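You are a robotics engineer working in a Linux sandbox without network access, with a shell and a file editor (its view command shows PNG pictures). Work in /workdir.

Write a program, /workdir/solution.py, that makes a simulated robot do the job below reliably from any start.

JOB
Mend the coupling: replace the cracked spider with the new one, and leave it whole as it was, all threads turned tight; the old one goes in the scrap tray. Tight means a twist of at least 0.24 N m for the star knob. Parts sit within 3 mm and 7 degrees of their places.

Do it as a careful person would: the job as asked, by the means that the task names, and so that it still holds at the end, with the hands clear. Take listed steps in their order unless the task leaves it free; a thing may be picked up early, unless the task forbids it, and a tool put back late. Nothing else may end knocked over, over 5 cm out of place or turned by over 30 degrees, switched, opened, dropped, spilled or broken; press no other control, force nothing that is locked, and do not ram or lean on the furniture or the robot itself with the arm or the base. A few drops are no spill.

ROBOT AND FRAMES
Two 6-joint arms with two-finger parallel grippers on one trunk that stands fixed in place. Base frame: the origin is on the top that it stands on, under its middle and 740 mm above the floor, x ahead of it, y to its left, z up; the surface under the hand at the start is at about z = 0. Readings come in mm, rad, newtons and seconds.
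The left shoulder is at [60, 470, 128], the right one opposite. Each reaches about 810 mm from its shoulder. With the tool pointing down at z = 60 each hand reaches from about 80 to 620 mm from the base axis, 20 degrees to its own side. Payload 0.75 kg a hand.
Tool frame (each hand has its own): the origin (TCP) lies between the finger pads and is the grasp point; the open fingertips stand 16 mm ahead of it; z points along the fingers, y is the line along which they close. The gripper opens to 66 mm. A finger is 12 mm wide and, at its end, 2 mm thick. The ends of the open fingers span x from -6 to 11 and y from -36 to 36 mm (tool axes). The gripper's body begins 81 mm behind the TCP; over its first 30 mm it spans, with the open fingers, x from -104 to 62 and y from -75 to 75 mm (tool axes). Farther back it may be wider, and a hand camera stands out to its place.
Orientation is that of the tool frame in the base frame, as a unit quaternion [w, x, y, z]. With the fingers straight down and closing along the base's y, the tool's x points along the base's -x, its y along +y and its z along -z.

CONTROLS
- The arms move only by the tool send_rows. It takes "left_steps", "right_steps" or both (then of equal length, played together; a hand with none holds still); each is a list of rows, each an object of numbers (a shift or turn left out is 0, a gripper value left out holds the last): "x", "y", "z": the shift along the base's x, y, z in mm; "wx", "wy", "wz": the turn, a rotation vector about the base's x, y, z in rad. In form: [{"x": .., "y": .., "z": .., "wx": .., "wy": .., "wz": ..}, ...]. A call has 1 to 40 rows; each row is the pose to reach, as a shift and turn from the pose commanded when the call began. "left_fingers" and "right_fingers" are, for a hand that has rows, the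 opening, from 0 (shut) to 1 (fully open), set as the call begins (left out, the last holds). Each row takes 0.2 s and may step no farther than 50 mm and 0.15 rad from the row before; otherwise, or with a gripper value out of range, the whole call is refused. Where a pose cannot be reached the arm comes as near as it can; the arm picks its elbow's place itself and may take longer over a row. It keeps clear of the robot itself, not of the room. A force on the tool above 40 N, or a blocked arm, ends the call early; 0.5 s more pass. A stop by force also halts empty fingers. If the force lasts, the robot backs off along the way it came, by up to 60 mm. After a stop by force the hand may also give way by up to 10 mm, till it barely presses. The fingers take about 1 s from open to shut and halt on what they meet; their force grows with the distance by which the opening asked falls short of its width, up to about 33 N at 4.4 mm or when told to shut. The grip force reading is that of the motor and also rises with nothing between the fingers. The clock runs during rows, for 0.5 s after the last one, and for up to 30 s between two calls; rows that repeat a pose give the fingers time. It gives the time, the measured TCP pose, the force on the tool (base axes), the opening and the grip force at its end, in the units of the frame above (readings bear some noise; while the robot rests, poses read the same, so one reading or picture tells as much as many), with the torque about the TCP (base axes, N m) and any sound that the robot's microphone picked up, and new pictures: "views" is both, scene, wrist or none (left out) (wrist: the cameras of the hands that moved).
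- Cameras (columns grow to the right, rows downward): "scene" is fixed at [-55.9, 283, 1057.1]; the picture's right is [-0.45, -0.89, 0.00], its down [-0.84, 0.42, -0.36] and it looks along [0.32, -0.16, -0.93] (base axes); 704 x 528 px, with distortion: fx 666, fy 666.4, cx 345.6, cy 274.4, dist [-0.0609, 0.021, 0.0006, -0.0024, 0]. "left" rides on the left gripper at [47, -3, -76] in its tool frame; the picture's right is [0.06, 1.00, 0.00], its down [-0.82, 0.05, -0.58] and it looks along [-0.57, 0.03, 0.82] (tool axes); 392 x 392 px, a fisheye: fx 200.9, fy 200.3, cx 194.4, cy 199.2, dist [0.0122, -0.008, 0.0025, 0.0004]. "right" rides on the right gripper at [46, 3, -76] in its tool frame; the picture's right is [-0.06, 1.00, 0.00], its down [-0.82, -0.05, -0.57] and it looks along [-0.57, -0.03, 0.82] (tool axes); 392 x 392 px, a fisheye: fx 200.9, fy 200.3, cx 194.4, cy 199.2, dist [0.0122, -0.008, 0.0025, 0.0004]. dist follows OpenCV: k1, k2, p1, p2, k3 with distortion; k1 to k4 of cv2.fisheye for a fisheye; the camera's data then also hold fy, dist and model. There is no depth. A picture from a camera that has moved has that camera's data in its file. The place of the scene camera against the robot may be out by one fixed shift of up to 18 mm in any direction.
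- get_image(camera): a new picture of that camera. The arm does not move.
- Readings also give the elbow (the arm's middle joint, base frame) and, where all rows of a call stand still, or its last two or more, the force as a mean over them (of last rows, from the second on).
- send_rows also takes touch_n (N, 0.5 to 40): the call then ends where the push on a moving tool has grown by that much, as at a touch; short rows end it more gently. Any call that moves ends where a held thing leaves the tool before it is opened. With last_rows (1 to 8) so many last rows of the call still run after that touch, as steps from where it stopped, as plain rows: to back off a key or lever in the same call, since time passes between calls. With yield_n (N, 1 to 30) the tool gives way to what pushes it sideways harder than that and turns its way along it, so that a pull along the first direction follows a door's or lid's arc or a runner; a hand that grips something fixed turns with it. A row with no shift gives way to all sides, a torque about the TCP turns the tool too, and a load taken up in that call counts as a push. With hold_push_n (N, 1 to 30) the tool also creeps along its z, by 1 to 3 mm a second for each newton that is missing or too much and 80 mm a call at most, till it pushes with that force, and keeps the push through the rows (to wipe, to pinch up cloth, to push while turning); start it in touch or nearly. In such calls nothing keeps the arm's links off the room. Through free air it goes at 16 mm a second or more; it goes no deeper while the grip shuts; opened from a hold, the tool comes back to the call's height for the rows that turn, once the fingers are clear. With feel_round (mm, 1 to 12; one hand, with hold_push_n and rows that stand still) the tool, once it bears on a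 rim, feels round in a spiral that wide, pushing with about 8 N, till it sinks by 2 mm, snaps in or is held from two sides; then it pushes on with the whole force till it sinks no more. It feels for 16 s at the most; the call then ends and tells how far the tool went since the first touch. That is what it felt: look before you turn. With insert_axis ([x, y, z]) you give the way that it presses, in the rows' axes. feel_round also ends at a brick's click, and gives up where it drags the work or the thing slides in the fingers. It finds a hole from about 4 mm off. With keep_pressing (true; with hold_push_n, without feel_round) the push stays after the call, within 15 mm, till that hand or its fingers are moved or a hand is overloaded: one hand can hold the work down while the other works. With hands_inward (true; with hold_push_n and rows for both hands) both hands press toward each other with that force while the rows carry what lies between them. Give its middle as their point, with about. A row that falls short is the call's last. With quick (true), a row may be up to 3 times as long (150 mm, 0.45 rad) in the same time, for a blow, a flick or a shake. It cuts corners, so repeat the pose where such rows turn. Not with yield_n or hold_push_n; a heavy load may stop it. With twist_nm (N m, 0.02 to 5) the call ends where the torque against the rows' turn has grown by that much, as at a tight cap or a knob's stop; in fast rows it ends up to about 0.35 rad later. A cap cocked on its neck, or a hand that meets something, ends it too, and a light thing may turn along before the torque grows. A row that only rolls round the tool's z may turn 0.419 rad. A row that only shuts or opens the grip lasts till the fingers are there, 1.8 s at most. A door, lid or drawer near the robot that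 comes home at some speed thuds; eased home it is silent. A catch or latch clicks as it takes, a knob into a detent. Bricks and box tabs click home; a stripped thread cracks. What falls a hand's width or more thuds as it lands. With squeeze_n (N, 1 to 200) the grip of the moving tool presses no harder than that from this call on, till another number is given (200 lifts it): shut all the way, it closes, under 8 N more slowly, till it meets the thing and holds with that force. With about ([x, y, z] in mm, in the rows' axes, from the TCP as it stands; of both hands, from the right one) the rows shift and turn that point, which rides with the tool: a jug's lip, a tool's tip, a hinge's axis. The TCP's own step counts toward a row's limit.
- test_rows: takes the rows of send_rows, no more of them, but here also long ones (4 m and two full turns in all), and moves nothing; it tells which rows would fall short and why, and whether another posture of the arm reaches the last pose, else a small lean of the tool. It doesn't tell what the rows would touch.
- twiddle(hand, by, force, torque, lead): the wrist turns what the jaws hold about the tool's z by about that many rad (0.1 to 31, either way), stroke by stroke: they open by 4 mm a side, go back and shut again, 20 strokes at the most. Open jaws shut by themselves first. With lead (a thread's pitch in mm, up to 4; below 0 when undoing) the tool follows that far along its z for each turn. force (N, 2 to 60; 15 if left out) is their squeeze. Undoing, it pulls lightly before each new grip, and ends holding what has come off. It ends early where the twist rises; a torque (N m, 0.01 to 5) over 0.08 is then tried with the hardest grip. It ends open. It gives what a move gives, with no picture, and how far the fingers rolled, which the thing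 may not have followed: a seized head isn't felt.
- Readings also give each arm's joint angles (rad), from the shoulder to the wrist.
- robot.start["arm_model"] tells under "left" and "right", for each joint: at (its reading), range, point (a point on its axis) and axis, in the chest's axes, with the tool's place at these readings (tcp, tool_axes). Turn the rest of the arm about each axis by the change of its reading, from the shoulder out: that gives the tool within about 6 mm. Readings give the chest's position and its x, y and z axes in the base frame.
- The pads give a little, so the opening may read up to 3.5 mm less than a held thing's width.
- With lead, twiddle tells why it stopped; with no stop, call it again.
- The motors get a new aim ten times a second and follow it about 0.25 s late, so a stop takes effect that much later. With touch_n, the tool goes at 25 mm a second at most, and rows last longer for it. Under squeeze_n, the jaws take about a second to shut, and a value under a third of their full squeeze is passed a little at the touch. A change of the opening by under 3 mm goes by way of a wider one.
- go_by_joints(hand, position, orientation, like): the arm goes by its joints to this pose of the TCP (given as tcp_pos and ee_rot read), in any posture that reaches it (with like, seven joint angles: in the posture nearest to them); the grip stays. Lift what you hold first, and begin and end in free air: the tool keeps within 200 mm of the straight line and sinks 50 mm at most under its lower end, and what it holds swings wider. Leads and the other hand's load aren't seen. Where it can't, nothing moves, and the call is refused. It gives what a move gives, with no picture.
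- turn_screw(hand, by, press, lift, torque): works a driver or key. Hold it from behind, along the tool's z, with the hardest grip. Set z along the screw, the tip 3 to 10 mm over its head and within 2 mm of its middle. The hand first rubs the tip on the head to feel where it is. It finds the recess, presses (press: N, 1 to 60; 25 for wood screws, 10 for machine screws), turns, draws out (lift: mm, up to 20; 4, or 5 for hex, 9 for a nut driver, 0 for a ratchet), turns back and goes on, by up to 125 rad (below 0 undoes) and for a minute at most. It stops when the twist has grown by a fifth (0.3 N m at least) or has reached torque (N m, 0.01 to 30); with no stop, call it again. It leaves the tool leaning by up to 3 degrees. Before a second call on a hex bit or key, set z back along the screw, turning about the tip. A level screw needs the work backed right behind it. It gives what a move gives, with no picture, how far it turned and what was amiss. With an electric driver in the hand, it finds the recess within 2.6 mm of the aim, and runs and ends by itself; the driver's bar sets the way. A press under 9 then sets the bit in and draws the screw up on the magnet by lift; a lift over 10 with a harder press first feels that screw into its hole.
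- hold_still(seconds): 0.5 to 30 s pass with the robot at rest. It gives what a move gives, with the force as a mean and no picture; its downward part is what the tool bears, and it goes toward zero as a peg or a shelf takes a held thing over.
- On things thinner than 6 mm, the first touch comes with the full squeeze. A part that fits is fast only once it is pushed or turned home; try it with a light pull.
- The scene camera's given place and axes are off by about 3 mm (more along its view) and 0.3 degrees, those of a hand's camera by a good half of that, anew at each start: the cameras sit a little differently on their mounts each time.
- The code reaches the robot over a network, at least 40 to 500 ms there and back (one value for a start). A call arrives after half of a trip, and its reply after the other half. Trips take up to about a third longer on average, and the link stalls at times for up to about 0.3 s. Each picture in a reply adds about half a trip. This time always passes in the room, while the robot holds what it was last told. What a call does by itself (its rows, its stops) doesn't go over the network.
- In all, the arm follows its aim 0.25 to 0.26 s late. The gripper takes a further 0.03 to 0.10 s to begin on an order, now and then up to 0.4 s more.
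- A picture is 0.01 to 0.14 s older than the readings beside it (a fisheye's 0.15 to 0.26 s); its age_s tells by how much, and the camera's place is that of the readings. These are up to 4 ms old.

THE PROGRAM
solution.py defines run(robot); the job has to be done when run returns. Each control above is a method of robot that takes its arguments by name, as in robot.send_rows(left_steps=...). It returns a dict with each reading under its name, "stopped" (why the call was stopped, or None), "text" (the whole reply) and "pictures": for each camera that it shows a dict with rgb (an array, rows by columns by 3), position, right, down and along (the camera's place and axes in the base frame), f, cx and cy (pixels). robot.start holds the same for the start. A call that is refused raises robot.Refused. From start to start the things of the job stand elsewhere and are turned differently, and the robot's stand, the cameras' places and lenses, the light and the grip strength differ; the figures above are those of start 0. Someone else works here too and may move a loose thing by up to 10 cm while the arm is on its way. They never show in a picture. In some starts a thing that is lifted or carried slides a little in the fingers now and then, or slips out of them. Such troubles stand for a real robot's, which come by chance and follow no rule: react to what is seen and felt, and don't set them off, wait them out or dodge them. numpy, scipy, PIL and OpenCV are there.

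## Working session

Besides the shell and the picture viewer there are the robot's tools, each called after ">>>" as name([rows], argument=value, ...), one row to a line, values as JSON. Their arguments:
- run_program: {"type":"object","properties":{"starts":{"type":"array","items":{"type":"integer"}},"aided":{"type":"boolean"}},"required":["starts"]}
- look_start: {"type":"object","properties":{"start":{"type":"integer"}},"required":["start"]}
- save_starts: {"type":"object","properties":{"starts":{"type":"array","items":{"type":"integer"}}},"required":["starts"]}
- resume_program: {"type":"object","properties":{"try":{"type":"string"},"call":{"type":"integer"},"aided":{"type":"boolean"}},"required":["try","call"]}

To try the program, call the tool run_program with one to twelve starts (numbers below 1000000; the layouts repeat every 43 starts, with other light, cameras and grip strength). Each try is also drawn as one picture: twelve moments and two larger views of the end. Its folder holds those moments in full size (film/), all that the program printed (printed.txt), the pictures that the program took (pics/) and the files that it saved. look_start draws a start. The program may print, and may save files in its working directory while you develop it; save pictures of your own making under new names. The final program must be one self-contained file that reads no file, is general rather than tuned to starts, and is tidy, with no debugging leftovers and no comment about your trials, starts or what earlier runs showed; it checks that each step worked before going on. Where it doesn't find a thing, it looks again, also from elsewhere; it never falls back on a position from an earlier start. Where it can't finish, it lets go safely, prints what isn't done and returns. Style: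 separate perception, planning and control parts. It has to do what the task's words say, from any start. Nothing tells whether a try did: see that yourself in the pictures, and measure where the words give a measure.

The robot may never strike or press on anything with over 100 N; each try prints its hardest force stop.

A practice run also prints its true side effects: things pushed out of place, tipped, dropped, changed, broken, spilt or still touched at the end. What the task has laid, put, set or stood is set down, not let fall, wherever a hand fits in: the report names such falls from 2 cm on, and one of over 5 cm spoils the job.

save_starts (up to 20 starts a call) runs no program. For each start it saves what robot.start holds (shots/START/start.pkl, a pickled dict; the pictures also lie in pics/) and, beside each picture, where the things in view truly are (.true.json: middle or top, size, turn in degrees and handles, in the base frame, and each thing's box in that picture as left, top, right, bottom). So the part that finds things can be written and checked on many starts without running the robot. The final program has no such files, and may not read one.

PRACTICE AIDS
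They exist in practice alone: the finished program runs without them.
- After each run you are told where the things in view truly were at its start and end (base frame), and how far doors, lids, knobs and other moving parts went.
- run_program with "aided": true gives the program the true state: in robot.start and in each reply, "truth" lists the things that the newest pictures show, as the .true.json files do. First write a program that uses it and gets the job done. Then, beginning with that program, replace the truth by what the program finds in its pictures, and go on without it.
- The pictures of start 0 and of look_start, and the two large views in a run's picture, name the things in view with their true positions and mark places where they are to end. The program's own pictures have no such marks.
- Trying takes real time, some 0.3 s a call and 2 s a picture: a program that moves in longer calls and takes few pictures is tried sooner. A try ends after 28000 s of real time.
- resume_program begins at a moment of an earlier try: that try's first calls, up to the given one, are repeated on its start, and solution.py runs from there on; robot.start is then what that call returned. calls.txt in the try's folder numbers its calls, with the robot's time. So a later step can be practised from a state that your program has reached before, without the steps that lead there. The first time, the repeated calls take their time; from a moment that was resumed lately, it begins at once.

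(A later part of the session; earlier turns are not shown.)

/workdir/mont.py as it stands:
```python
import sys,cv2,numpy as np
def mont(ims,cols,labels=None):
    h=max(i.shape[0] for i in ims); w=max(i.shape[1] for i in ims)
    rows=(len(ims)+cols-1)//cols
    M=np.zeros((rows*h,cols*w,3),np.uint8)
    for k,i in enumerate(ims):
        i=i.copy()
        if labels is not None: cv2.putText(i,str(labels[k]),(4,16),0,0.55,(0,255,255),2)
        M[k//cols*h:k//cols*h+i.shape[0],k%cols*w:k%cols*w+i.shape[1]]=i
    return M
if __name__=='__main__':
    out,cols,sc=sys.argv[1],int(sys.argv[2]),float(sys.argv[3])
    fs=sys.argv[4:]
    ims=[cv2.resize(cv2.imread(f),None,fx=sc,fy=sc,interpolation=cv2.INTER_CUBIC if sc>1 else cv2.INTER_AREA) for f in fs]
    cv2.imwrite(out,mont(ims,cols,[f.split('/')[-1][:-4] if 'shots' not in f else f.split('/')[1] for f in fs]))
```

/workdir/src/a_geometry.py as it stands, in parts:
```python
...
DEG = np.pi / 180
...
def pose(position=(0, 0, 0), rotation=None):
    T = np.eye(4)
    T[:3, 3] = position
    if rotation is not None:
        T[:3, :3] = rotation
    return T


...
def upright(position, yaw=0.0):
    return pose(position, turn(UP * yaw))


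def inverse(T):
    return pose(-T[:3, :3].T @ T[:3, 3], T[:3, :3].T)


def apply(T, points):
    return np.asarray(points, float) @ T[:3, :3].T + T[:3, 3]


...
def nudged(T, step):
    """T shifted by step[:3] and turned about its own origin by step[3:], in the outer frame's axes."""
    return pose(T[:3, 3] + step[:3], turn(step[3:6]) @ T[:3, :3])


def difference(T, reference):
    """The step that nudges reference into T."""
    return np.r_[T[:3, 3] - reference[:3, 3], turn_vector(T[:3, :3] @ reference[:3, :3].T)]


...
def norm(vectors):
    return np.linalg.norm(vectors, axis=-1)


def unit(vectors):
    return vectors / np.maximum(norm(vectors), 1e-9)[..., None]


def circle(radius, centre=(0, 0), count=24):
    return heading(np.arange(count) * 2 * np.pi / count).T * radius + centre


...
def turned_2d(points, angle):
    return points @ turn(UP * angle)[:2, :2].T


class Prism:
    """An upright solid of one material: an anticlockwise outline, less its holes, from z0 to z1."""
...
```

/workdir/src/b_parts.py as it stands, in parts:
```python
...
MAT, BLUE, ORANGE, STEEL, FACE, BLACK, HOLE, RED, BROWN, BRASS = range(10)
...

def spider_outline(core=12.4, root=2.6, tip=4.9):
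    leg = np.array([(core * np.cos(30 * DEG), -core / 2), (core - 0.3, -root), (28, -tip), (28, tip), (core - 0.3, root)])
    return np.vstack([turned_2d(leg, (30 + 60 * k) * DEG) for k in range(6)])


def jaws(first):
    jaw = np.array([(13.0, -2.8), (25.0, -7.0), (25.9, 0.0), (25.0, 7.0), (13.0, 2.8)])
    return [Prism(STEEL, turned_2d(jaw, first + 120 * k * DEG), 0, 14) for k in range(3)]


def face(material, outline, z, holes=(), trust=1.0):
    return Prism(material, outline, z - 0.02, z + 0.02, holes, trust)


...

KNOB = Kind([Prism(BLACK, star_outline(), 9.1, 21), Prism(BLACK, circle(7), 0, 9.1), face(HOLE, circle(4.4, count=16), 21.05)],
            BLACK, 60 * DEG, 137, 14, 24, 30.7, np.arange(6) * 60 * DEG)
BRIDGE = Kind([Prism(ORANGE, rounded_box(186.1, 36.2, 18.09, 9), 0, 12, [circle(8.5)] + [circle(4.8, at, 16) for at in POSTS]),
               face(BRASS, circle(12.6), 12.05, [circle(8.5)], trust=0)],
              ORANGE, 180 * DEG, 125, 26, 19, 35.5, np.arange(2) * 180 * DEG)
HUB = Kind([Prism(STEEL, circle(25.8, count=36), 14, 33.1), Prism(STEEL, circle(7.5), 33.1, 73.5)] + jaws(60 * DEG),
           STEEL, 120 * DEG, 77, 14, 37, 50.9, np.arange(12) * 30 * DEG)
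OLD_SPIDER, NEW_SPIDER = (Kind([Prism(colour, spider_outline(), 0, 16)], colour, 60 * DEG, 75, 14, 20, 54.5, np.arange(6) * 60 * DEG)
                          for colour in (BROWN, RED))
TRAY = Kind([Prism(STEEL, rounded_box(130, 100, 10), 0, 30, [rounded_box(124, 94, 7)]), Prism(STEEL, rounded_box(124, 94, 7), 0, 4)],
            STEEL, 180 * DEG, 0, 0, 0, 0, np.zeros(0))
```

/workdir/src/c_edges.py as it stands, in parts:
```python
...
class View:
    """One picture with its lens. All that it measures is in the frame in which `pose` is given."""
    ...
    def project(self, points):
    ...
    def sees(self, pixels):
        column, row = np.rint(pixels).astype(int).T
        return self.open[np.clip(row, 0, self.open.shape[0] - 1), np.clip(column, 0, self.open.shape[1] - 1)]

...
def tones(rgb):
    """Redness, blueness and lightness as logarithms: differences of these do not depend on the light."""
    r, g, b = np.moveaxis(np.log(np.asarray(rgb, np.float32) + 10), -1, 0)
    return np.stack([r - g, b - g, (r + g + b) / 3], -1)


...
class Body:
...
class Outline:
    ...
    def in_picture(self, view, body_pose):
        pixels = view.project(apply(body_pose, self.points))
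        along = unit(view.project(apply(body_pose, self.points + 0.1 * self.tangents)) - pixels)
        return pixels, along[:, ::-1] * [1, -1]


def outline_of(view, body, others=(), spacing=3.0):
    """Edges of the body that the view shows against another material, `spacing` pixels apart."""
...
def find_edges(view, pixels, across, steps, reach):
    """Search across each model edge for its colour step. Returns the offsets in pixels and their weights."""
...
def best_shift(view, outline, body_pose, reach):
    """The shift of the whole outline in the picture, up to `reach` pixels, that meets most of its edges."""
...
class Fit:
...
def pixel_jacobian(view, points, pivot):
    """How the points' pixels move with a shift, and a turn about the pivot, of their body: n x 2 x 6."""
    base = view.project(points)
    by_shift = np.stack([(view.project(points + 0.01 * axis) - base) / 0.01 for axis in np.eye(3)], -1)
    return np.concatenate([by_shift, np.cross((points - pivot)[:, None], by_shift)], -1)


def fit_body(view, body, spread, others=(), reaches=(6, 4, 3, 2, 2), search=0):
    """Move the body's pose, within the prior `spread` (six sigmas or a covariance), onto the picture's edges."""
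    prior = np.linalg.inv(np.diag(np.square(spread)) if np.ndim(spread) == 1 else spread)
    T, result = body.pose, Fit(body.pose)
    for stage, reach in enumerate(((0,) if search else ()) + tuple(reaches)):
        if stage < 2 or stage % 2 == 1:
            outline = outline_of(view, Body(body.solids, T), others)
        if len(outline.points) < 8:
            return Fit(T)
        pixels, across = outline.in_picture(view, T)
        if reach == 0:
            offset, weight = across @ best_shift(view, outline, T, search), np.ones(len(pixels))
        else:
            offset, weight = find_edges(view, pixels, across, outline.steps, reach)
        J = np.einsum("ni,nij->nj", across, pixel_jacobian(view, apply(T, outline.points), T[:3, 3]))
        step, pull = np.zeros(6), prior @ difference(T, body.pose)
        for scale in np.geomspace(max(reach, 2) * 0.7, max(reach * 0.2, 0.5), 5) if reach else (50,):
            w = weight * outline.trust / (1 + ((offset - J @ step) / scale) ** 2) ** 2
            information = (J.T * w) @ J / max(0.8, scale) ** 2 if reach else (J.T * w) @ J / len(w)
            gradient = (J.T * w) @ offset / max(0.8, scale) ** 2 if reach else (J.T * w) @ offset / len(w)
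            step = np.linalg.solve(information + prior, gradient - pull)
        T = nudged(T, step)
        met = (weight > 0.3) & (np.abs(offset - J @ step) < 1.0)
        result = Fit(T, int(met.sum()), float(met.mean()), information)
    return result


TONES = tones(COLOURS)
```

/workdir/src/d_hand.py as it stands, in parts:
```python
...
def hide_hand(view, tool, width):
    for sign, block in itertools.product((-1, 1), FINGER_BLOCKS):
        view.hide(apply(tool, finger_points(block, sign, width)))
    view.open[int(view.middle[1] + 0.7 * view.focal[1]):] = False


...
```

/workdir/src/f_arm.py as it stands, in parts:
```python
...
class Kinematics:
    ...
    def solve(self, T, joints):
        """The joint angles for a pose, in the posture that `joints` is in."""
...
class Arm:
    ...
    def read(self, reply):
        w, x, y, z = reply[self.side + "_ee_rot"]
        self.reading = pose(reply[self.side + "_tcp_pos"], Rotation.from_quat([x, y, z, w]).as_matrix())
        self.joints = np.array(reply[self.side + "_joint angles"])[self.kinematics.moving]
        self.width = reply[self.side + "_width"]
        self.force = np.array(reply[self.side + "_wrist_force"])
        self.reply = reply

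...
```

View /workdir/v/m1.png

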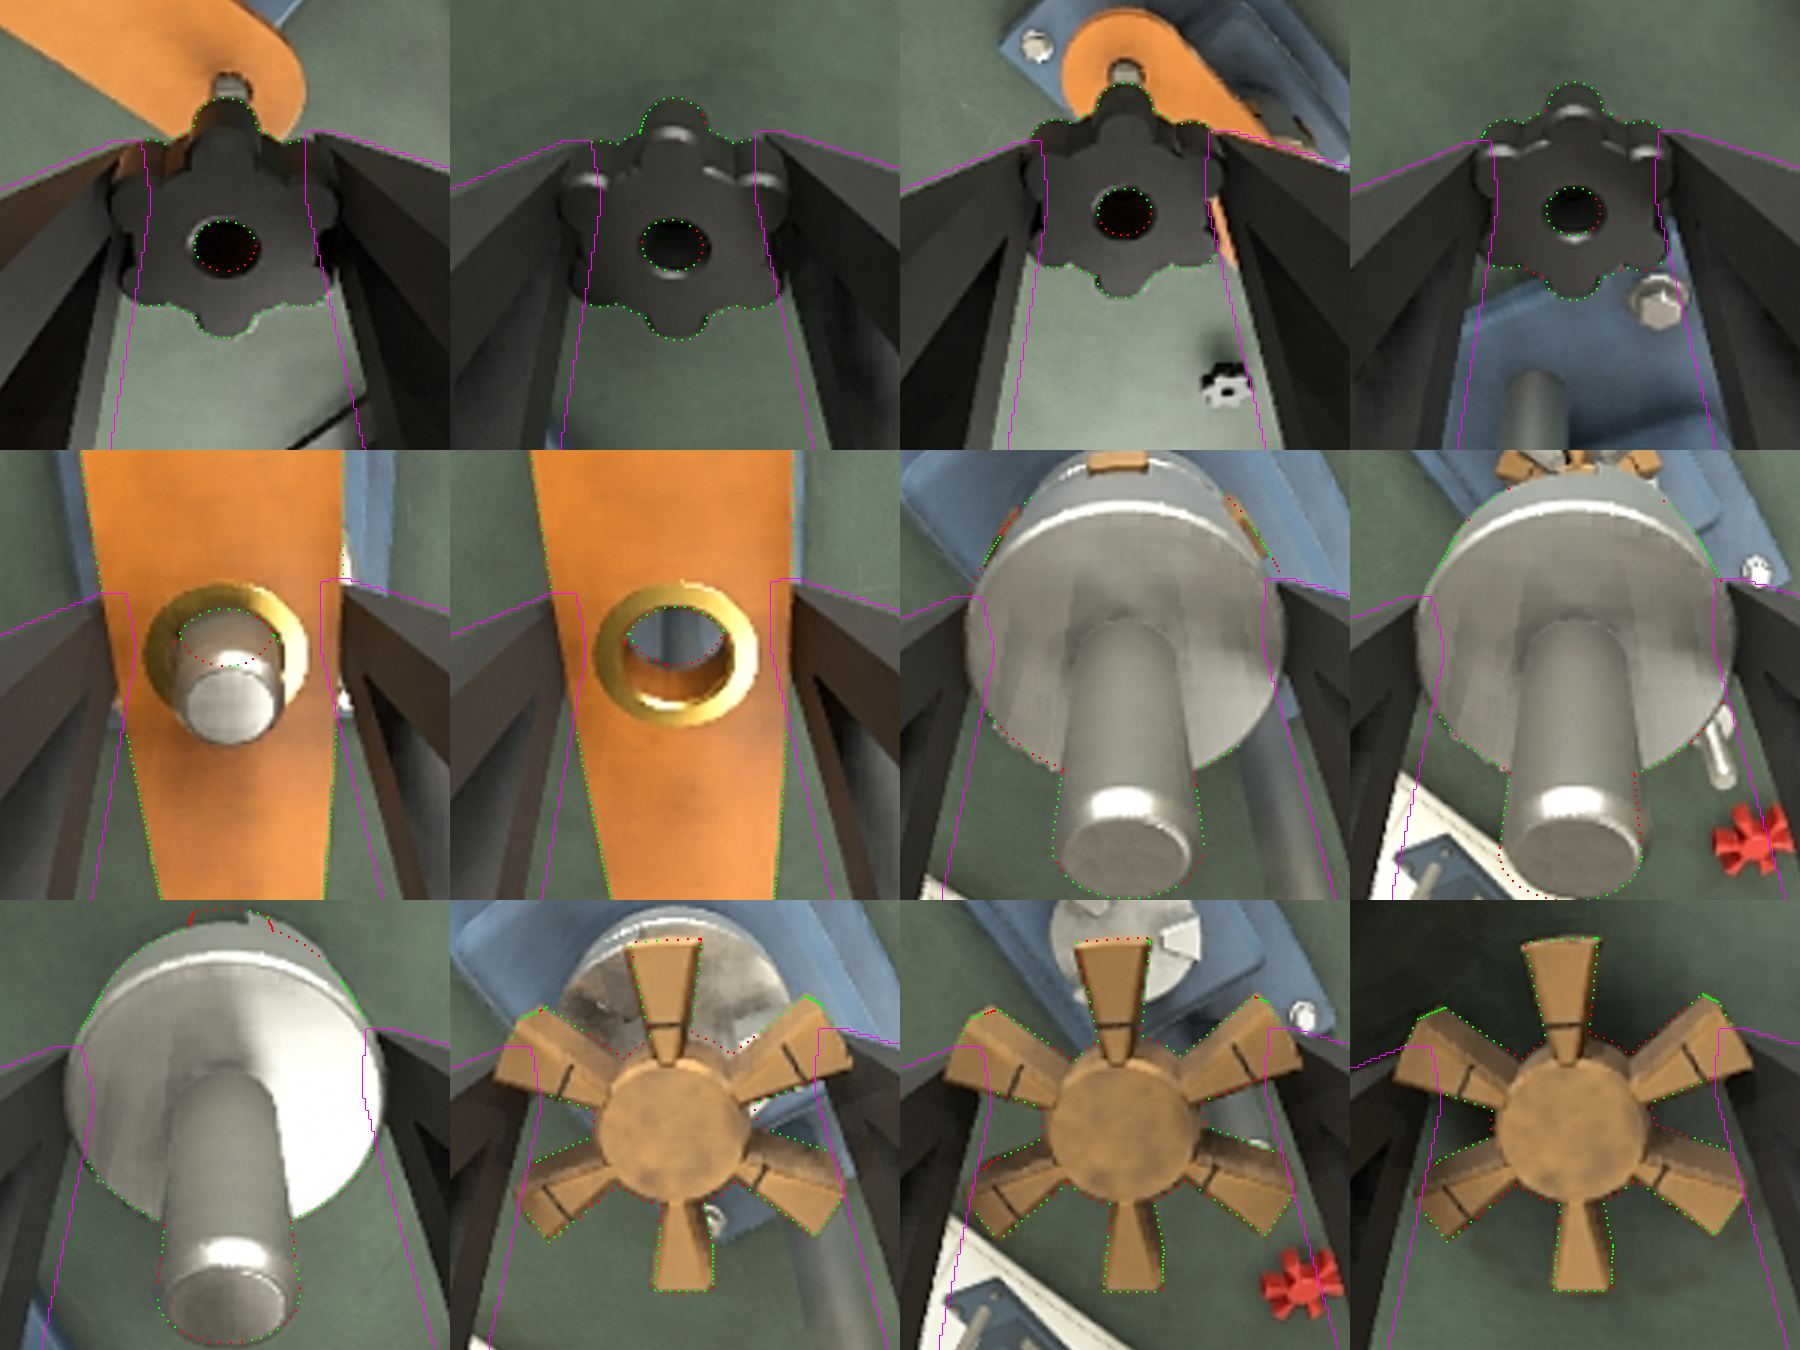

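```bash
cd /workdir && python3 - <<'EOF'
s=open('src/b_parts.py').read()
s=s.replace("core=12.4, root=2.6","core=11.9, root=2.5").replace("face(HOLE, circle(4.4, count=16), 21.05)","face(HOLE, circle(4.7, count=16), 21.05)")
s=s.replace("Prism(STEEL, circle(7.5), 33.1, 73.5)] + jaws(60 * DEG),","Prism(STEEL, circle(7.4), 33.1, 71.5), Prism(STEEL, circle(6.2), 71.5, 74)]\n           + jaws(60 * DEG),")
open('src/b_parts.py','w').write(s)
s=open('src/c_edges.py').read()
old=s[s.index("def fit_body("):s.index("TONES = tones")]
new='''def fit_body(view, body, spread, others=(), reaches=(6, 4, 3, 2, 2), search=0, pivot=None):
    """Move the body onto the picture's edges. `spread` (six sigmas or a covariance) says how far it may be
    nudged about the pivot, which is its own origin unless given."""
    prior = np.linalg.inv(np.diag(np.square(spread)) if np.ndim(spread) == 1 else spread)
    start = anchor = pose(body.pose[:3, 3] if pivot is None else pivot)
    T, result = body.pose, Fit(body.pose)
    for stage, reach in enumerate(((0,) if search else ()) + tuple(reaches)):
        if stage < 2 or stage % 2 == 1:
            outline = outline_of(view, Body(body.solids, T), others)
        if len(outline.points) < 8:
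            return Fit(T)
        pixels, across = outline.in_picture(view, T)
        if reach == 0:
            offset, weight = across @ best_shift(view, outline, T, search), np.ones(len(pixels))
        else:
            offset, weight = find_edges(view, pixels, across, outline.steps, reach)
        J = np.einsum("ni,nij->nj", across, pixel_jacobian(view, apply(T, outline.points), anchor[:3, 3]))
        step, pull = np.zeros(6), prior @ difference(anchor, start)
        for scale in np.geomspace(max(reach, 2) * 0.7, max(reach * 0.2, 0.5), 5) if reach else (50,):
            w = weight * outline.trust / (1 + ((offset - J @ step) / scale) ** 2) ** 2
            w = w / max(0.8, scale) ** 2 if reach else w / len(w)
            information = (J.T * w) @ J
            step = np.linalg.solve(information + prior, (J.T * w) @ offset - pull)
        anchor = nudged(anchor, step)
        T = anchor @ inverse(start) @ body.pose
        met = (weight > 0.3) & (np.abs(offset - J @ step) < 1.0)
        result = Fit(T, int(met.sum()), float(met.mean()), information)
    return result


'''
s=s.replace(old,new)
open('src/c_edges.py','w').write(s)
EOF
cat > src/e_find.py <<'EOF'


# ======================================================================================
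# Perception, part 3: finding things on the bench by their colour and shape.
# ======================================================================================

BENCH_LOW, BENCH_HIGH = np.array([-60.0, -560.0]), np.array([640.0, 560.0])


def bench_grid(cell):
    """The middles of the bench's cells, as an array of x by y by 2."""
    return np.stack(np.meshgrid(*(np.arange(a, b, cell) for a, b in zip(BENCH_LOW, BENCH_HIGH)), indexing="ij"), -1)


def colour_mask(view, material):
    """The pixels that may show this material, with the light's cast judged from the mat."""
    red, blue, light = np.moveaxis(tones(cv2.GaussianBlur(view.rgb, (0, 0), 0.7)), -1, 0)
    greenish = view.open & (red + blue < -0.24) & (np.abs(red - blue) < 0.45) & (light > 3.3)
    usual = [np.median(tone[greenish]) if greenish.sum() > 500 else known for tone, known in zip((red, blue, light), TONES[MAT])]
    warmth = red - blue - (usual[0] - usual[1]) + (TONES[MAT, 0] - TONES[MAT, 1])
    green = -(red + blue) / 2
    mat = (green > -0.27 * (usual[0] + usual[1])) & (np.abs(warmth - 0.06) < 0.25)
    if material == MAT:
        return mat
    if material == RED:
        return (warmth > 0.45) & (green < -0.15)
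    if material in (ORANGE, BROWN):
        return (warmth > (0.6 if material == ORANGE else 0.4)) & (green > -0.15)
    grey = ~mat & (warmth > -0.2) & (warmth < 0.35)
    return grey & (light < usual[2] - 0.25) if material == BLACK else grey & (light > usual[2] - 0.5)


def footprint(kind, yaw, cell, margin=0.0):
    """The part seen from above, as a square of cells."""
    half = int((kind.radius + 14) / cell)
    picture = np.zeros((2 * half + 1,) * 2, np.uint8)
    for solid in kind.solids:
        cv2.fillPoly(picture, [np.rint(turned_2d(solid.outline, yaw)[:, ::-1] / cell + half).astype(np.int32)], 1)
    return ndimage.distance_transform_edt(picture == 0) * cell <= margin


def likely_places(view, kind, foot=0.0, near=None, within=np.inf, count=3):
    """Upright poses at which the picture has the part's colour inside its outline and not around it."""
    cell = 3.0
    grid = bench_grid(cell)
    points = np.c_[grid.reshape(-1, 2), np.full(grid[..., 0].size, foot + 0.75 * kind.solids[0].z1)]
    pixels = view.project(points)
    column, row = np.clip(np.rint(pixels), 0, np.array(view.open.shape[::-1]) - 1).astype(int).T
    seen = (view.sees(pixels) & (unit(points - view.eye)[:, 2] < -0.3)).reshape(grid.shape[:2])
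    coloured = np.where(seen, colour_mask(view, kind.colour)[row, column].reshape(seen.shape), 0.3).astype(np.float32)
    yaws = np.arange(0, kind.symmetry - 1e-6, 10 * DEG) if kind.solids[0] is not HUB.solids[0] else [0.0]
    scores = []
    for yaw in yaws:
        inside, ring = footprint(kind, yaw, cell), footprint(kind, yaw, cell, 13) & ~footprint(kind, yaw, cell, 4)
        scores.append(cv2.filter2D(coloured, -1, (inside / inside.sum() - ring / ring.sum()).astype(np.float32)))
    score, best_yaw = np.max(scores, 0), np.argmax(scores, 0)
    if near is not None:
        score[norm(grid - near[:2]) > within] = 0
    places = []
    while len(places) < count and score.max() > 0.3:
        at = np.unravel_index(score.argmax(), score.shape)
        places.append((float(score[at]), upright([*grid[at], foot], yaws[best_yaw[at]])))
        score[norm(grid - grid[at]) < kind.radius] = 0
    return places
EOF
cat > t7.py <<'EOF'
exec(open('dev.py').read())
ims=[]
for n in range(46):
    s=pickle.load(open(f'shots/{n}/start.pkl','rb')); tr={}
    for c in('scene','left','right'):
        for t in (lambda j:j if isinstance(j,list) else j.get('things',j))(json.load(open(f'shots/{n}/pics/000_{c}.true.json'))): tr.setdefault(t['name'],t)
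    line=f'{n}'
    for c in('scene','left','right'):
        v=View(s['pictures'][c])
        if c!='scene':
            w,x,y,z=s[c+'_ee_rot']; hide_hand(v,pose(s[c+'_tcp_pos'],Rotation.from_quat([x,y,z,w]).as_matrix()),66)
        line+=' |'+c[0]
        for K,name,foot in((BRIDGE,'bearing bridge',125),(NEW_SPIDER,'new spider',0),(TRAY,'scrap tray',0)):
            P=likely_places(v,K,foot); t=tr.get(name); t=np.array(t.get('centre',t.get('top'))[:2]) if t else np.array([9e3,9e3])
            good=[sc for sc,T in P if norm(T[:2,3]-t)<35]; bad=[sc for sc,T in P if norm(T[:2,3]-t)>=35]
            line+=f" {int(100*max(good+[0])):2d}/{int(100*max(bad+[0])):2d}"
        if n in(1,5,14,23,35,38) :
            im=v.rgb[...,::-1].astype(np.uint8).copy(); m=colour_mask(v,MAT); im[m]=im[m]//2+np.array([100,0,100],np.uint8); ims.append(cv2.resize(im,(int(im.shape[1]*260/im.shape[0]),260)))
    print(line)
cv2.imwrite('v/m1.png',np.vstack([np.hstack(ims[k:k+6]) for k in(0,6,12)]))
EOF
time python3 t7.py
```

```text
0 |s 76/ 0 96/ 0 82/53 |l 67/ 0 89/ 0 60/40 |r 54/ 0  0/84 91/48
1 |s 72/ 0 90/46 90/69 |l 48/ 0 88/ 0 61/50 |r  0/ 0  0/ 0  0/74
2 |s 78/ 0 90/ 0 73/52 |l 63/ 0 95/ 0 57/40 |r 67/ 0  0/ 0 93/45
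3 |s 74/ 0 86/ 0 89/57 |l 64/ 0 92/ 0 85/44 |r 51/ 0  0/86 96/47
4 |s 73/ 0 94/ 0 95/64 |l 63/ 0 55/ 0 72/45 |r  0/ 0  0/56 48/57
5 |s 61/ 0 72/ 0  0/60 |l 68/30 82/ 0  0/44 |r  0/ 0  0/ 0 66/47
6 |s 77/ 0 87/55 86/51 |l  0/ 0  0/ 0  0/57 |r 52/ 0 86/ 0 90/47
7 |s 77/ 0 95/ 0 70/58 |l  0/ 0  0/ 0  0/52 |r 71/ 0 90/ 0 79/43
8 |s 74/ 0 93/ 0 78/64 |l 65/ 0 90/ 0 75/51 |r 60/ 0 84/ 0 86/43
9 |s 75/ 0 90/ 0  0/61 |l 73/ 0 87/ 0  0/43 |r 60/ 0  0/75 69/47
10 |s 65/ 0 94/ 0  0/50 |l 58/ 0 90/ 0 49/50 |r 50/ 0 76/ 0 89/37
11 |s 73/ 0 91/62 93/55 |l  0/ 0  0/ 0  0/59 |r  0/37  0/46 91/50
12 |s 75/ 0 89/61 62/55 |l 65/ 0 94/ 0 55/46 |r 63/ 0 81/ 0 89/44
13 |s 74/ 0 90/ 0 58/74 |l 68/ 0 89/ 0  0/64 |r 46/ 0 80/ 0 86/46
14 |s 73/ 0 88/ 0  0/60 |l  0/ 0  0/ 0  0/41 |r  0/57  0/82 60/46
15 |s  0/36 74/ 0  0/55 |l 75/ 0 85/ 0 56/41 |r 63/ 0 51/ 0 69/49
16 |s 68/34 80/ 0 68/61 |l 73/ 0 90/44 67/54 |r 68/ 0  0/30 91/56
17 |s 74/ 0 92/ 0 97/62 |l 73/ 0 92/ 0 62/41 |r  0/ 0  0/ 0 67/68
18 |s 79/32 66/ 0  0/57 |l  0/ 0 88/ 0  0/54 |r 48/ 0  0/84 80/49
19 |s 74/ 0 89/48 53/55 |l 66/ 0 89/ 0 66/50 |r 70/ 0 36/ 0 90/54
20 |s 71/ 0 86/ 0 66/72 |l 66/ 0 87/ 0  0/55 |r  0/ 0  0/ 0 36/60
21 |s  0/ 0 65/ 0  0/51 |l 63/ 0 94/ 0 67/49 |r 64/ 0 82/ 0 88/39
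22 |s 77/ 0 90/58 90/56 |l 70/ 0 65/ 0 57/47 |r 66/ 0  0/ 0 79/50
23 |s 72/ 0 82/ 0 76/57 |l 70/ 0 87/ 0 51/50 |r  0/ 0 31/ 0 78/47
24 |s 76/ 0 94/ 0 66/60 |l 63/ 0  0/ 0 77/47 |r 64/ 0  0/ 0 84/60
25 |s 73/32 69/ 0 63/53 |l 65/ 0  0/56  0/59 |r 68/ 0 87/ 0 89/69
26 |s 76/ 0 95/68 72/64 |l 73/ 0 89/44  0/68 |r 35/ 0 85/ 0 81/48
27 |s 76/ 0 91/ 0 89/62 |l  0/ 0  0/ 0  0/50 |r 30/ 0  0/ 0 96/51
28 |s 70/ 0 68/ 0 74/60 |l 60/ 0 88/ 0  0/95 |r 43/ 0  0/ 0 77/46
29 |s 76/ 0 91/ 0 81/54 |l 74/ 0 94/ 0 62/40 |r 64/ 0  0/ 0 81/50
30 |s 80/ 0 81/68 64/69 |l 64/ 0 69/50 62/42 |r 65/ 0  0/ 0 82/51
31 |s  0/33 60/ 0  0/54 |l 55/ 0 95/ 0 58/42 |r 59/ 0 84/ 0 89/45
32 |s 73/30 70/ 0 57/59 |l 65/ 0 91/ 0 79/48 |r  0/ 0  0/ 0  0/91
33 |s 77/30 86/ 0 64/54 |l  0/ 0  0/ 0  0/55 |r 62/ 0 89/ 0 90/55
34 |s 75/ 0 92/ 0 91/58 |l 63/ 0 72/ 0 70/51 |r  0/ 0  0/ 0 71/47
35 |s 72/ 0 92/ 0 79/61 |l  0/ 0 86/ 0  0/39 |r  0/47  0/79  0/66
36 |s 74/32 83/ 0 62/68 |l 75/ 0 93/ 0 64/46 |r 70/ 0  0/77 61/47
37 |s  0/ 0 62/63  0/59 |l 71/ 0 93/ 0  0/46 |r 69/ 0 61/ 0 60/54
38 |s 70/ 0 68/ 0  0/58 |l 74/ 0 94/ 0 53/42 |r  0/ 0  0/ 0 88/75
39 |s 76/ 0 92/75 86/62 |l  0/ 0  0/ 0  0/60 |r 35/ 0 59/ 0 94/46
40 |s 75/ 0 91/ 0 81/58 |l 72/ 0 91/ 0 52/40 |r 74/ 0  0/ 0 90/48
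41 |s 78/ 0 90/53 92/56 |l 63/ 0  0/ 0  0/90 |r  0/ 0  0/ 0 74/72
42 |s 74/ 0 96/ 0 76/70 |l 67/ 0 91/ 0 87/45 |r 37/ 0 85/ 0 88/45
43 |s 76/ 0 72/73 68/70 |l 66/ 0 90/ 0 71/40 |r 51/ 0  0/79 87/50
44 |s 77/ 0 92/ 0 88/68 |l 71/ 0 90/ 0 67/51 |r 62/ 0 75/ 0 91/45
45 |s 77/ 0 81/54  0/72 |l  0/ 0  0/ 0  0/48 |r 45/ 0  0/ 0 90/52
real	1m8.274s
user	1m41.937s
sys	0m3.815s
```

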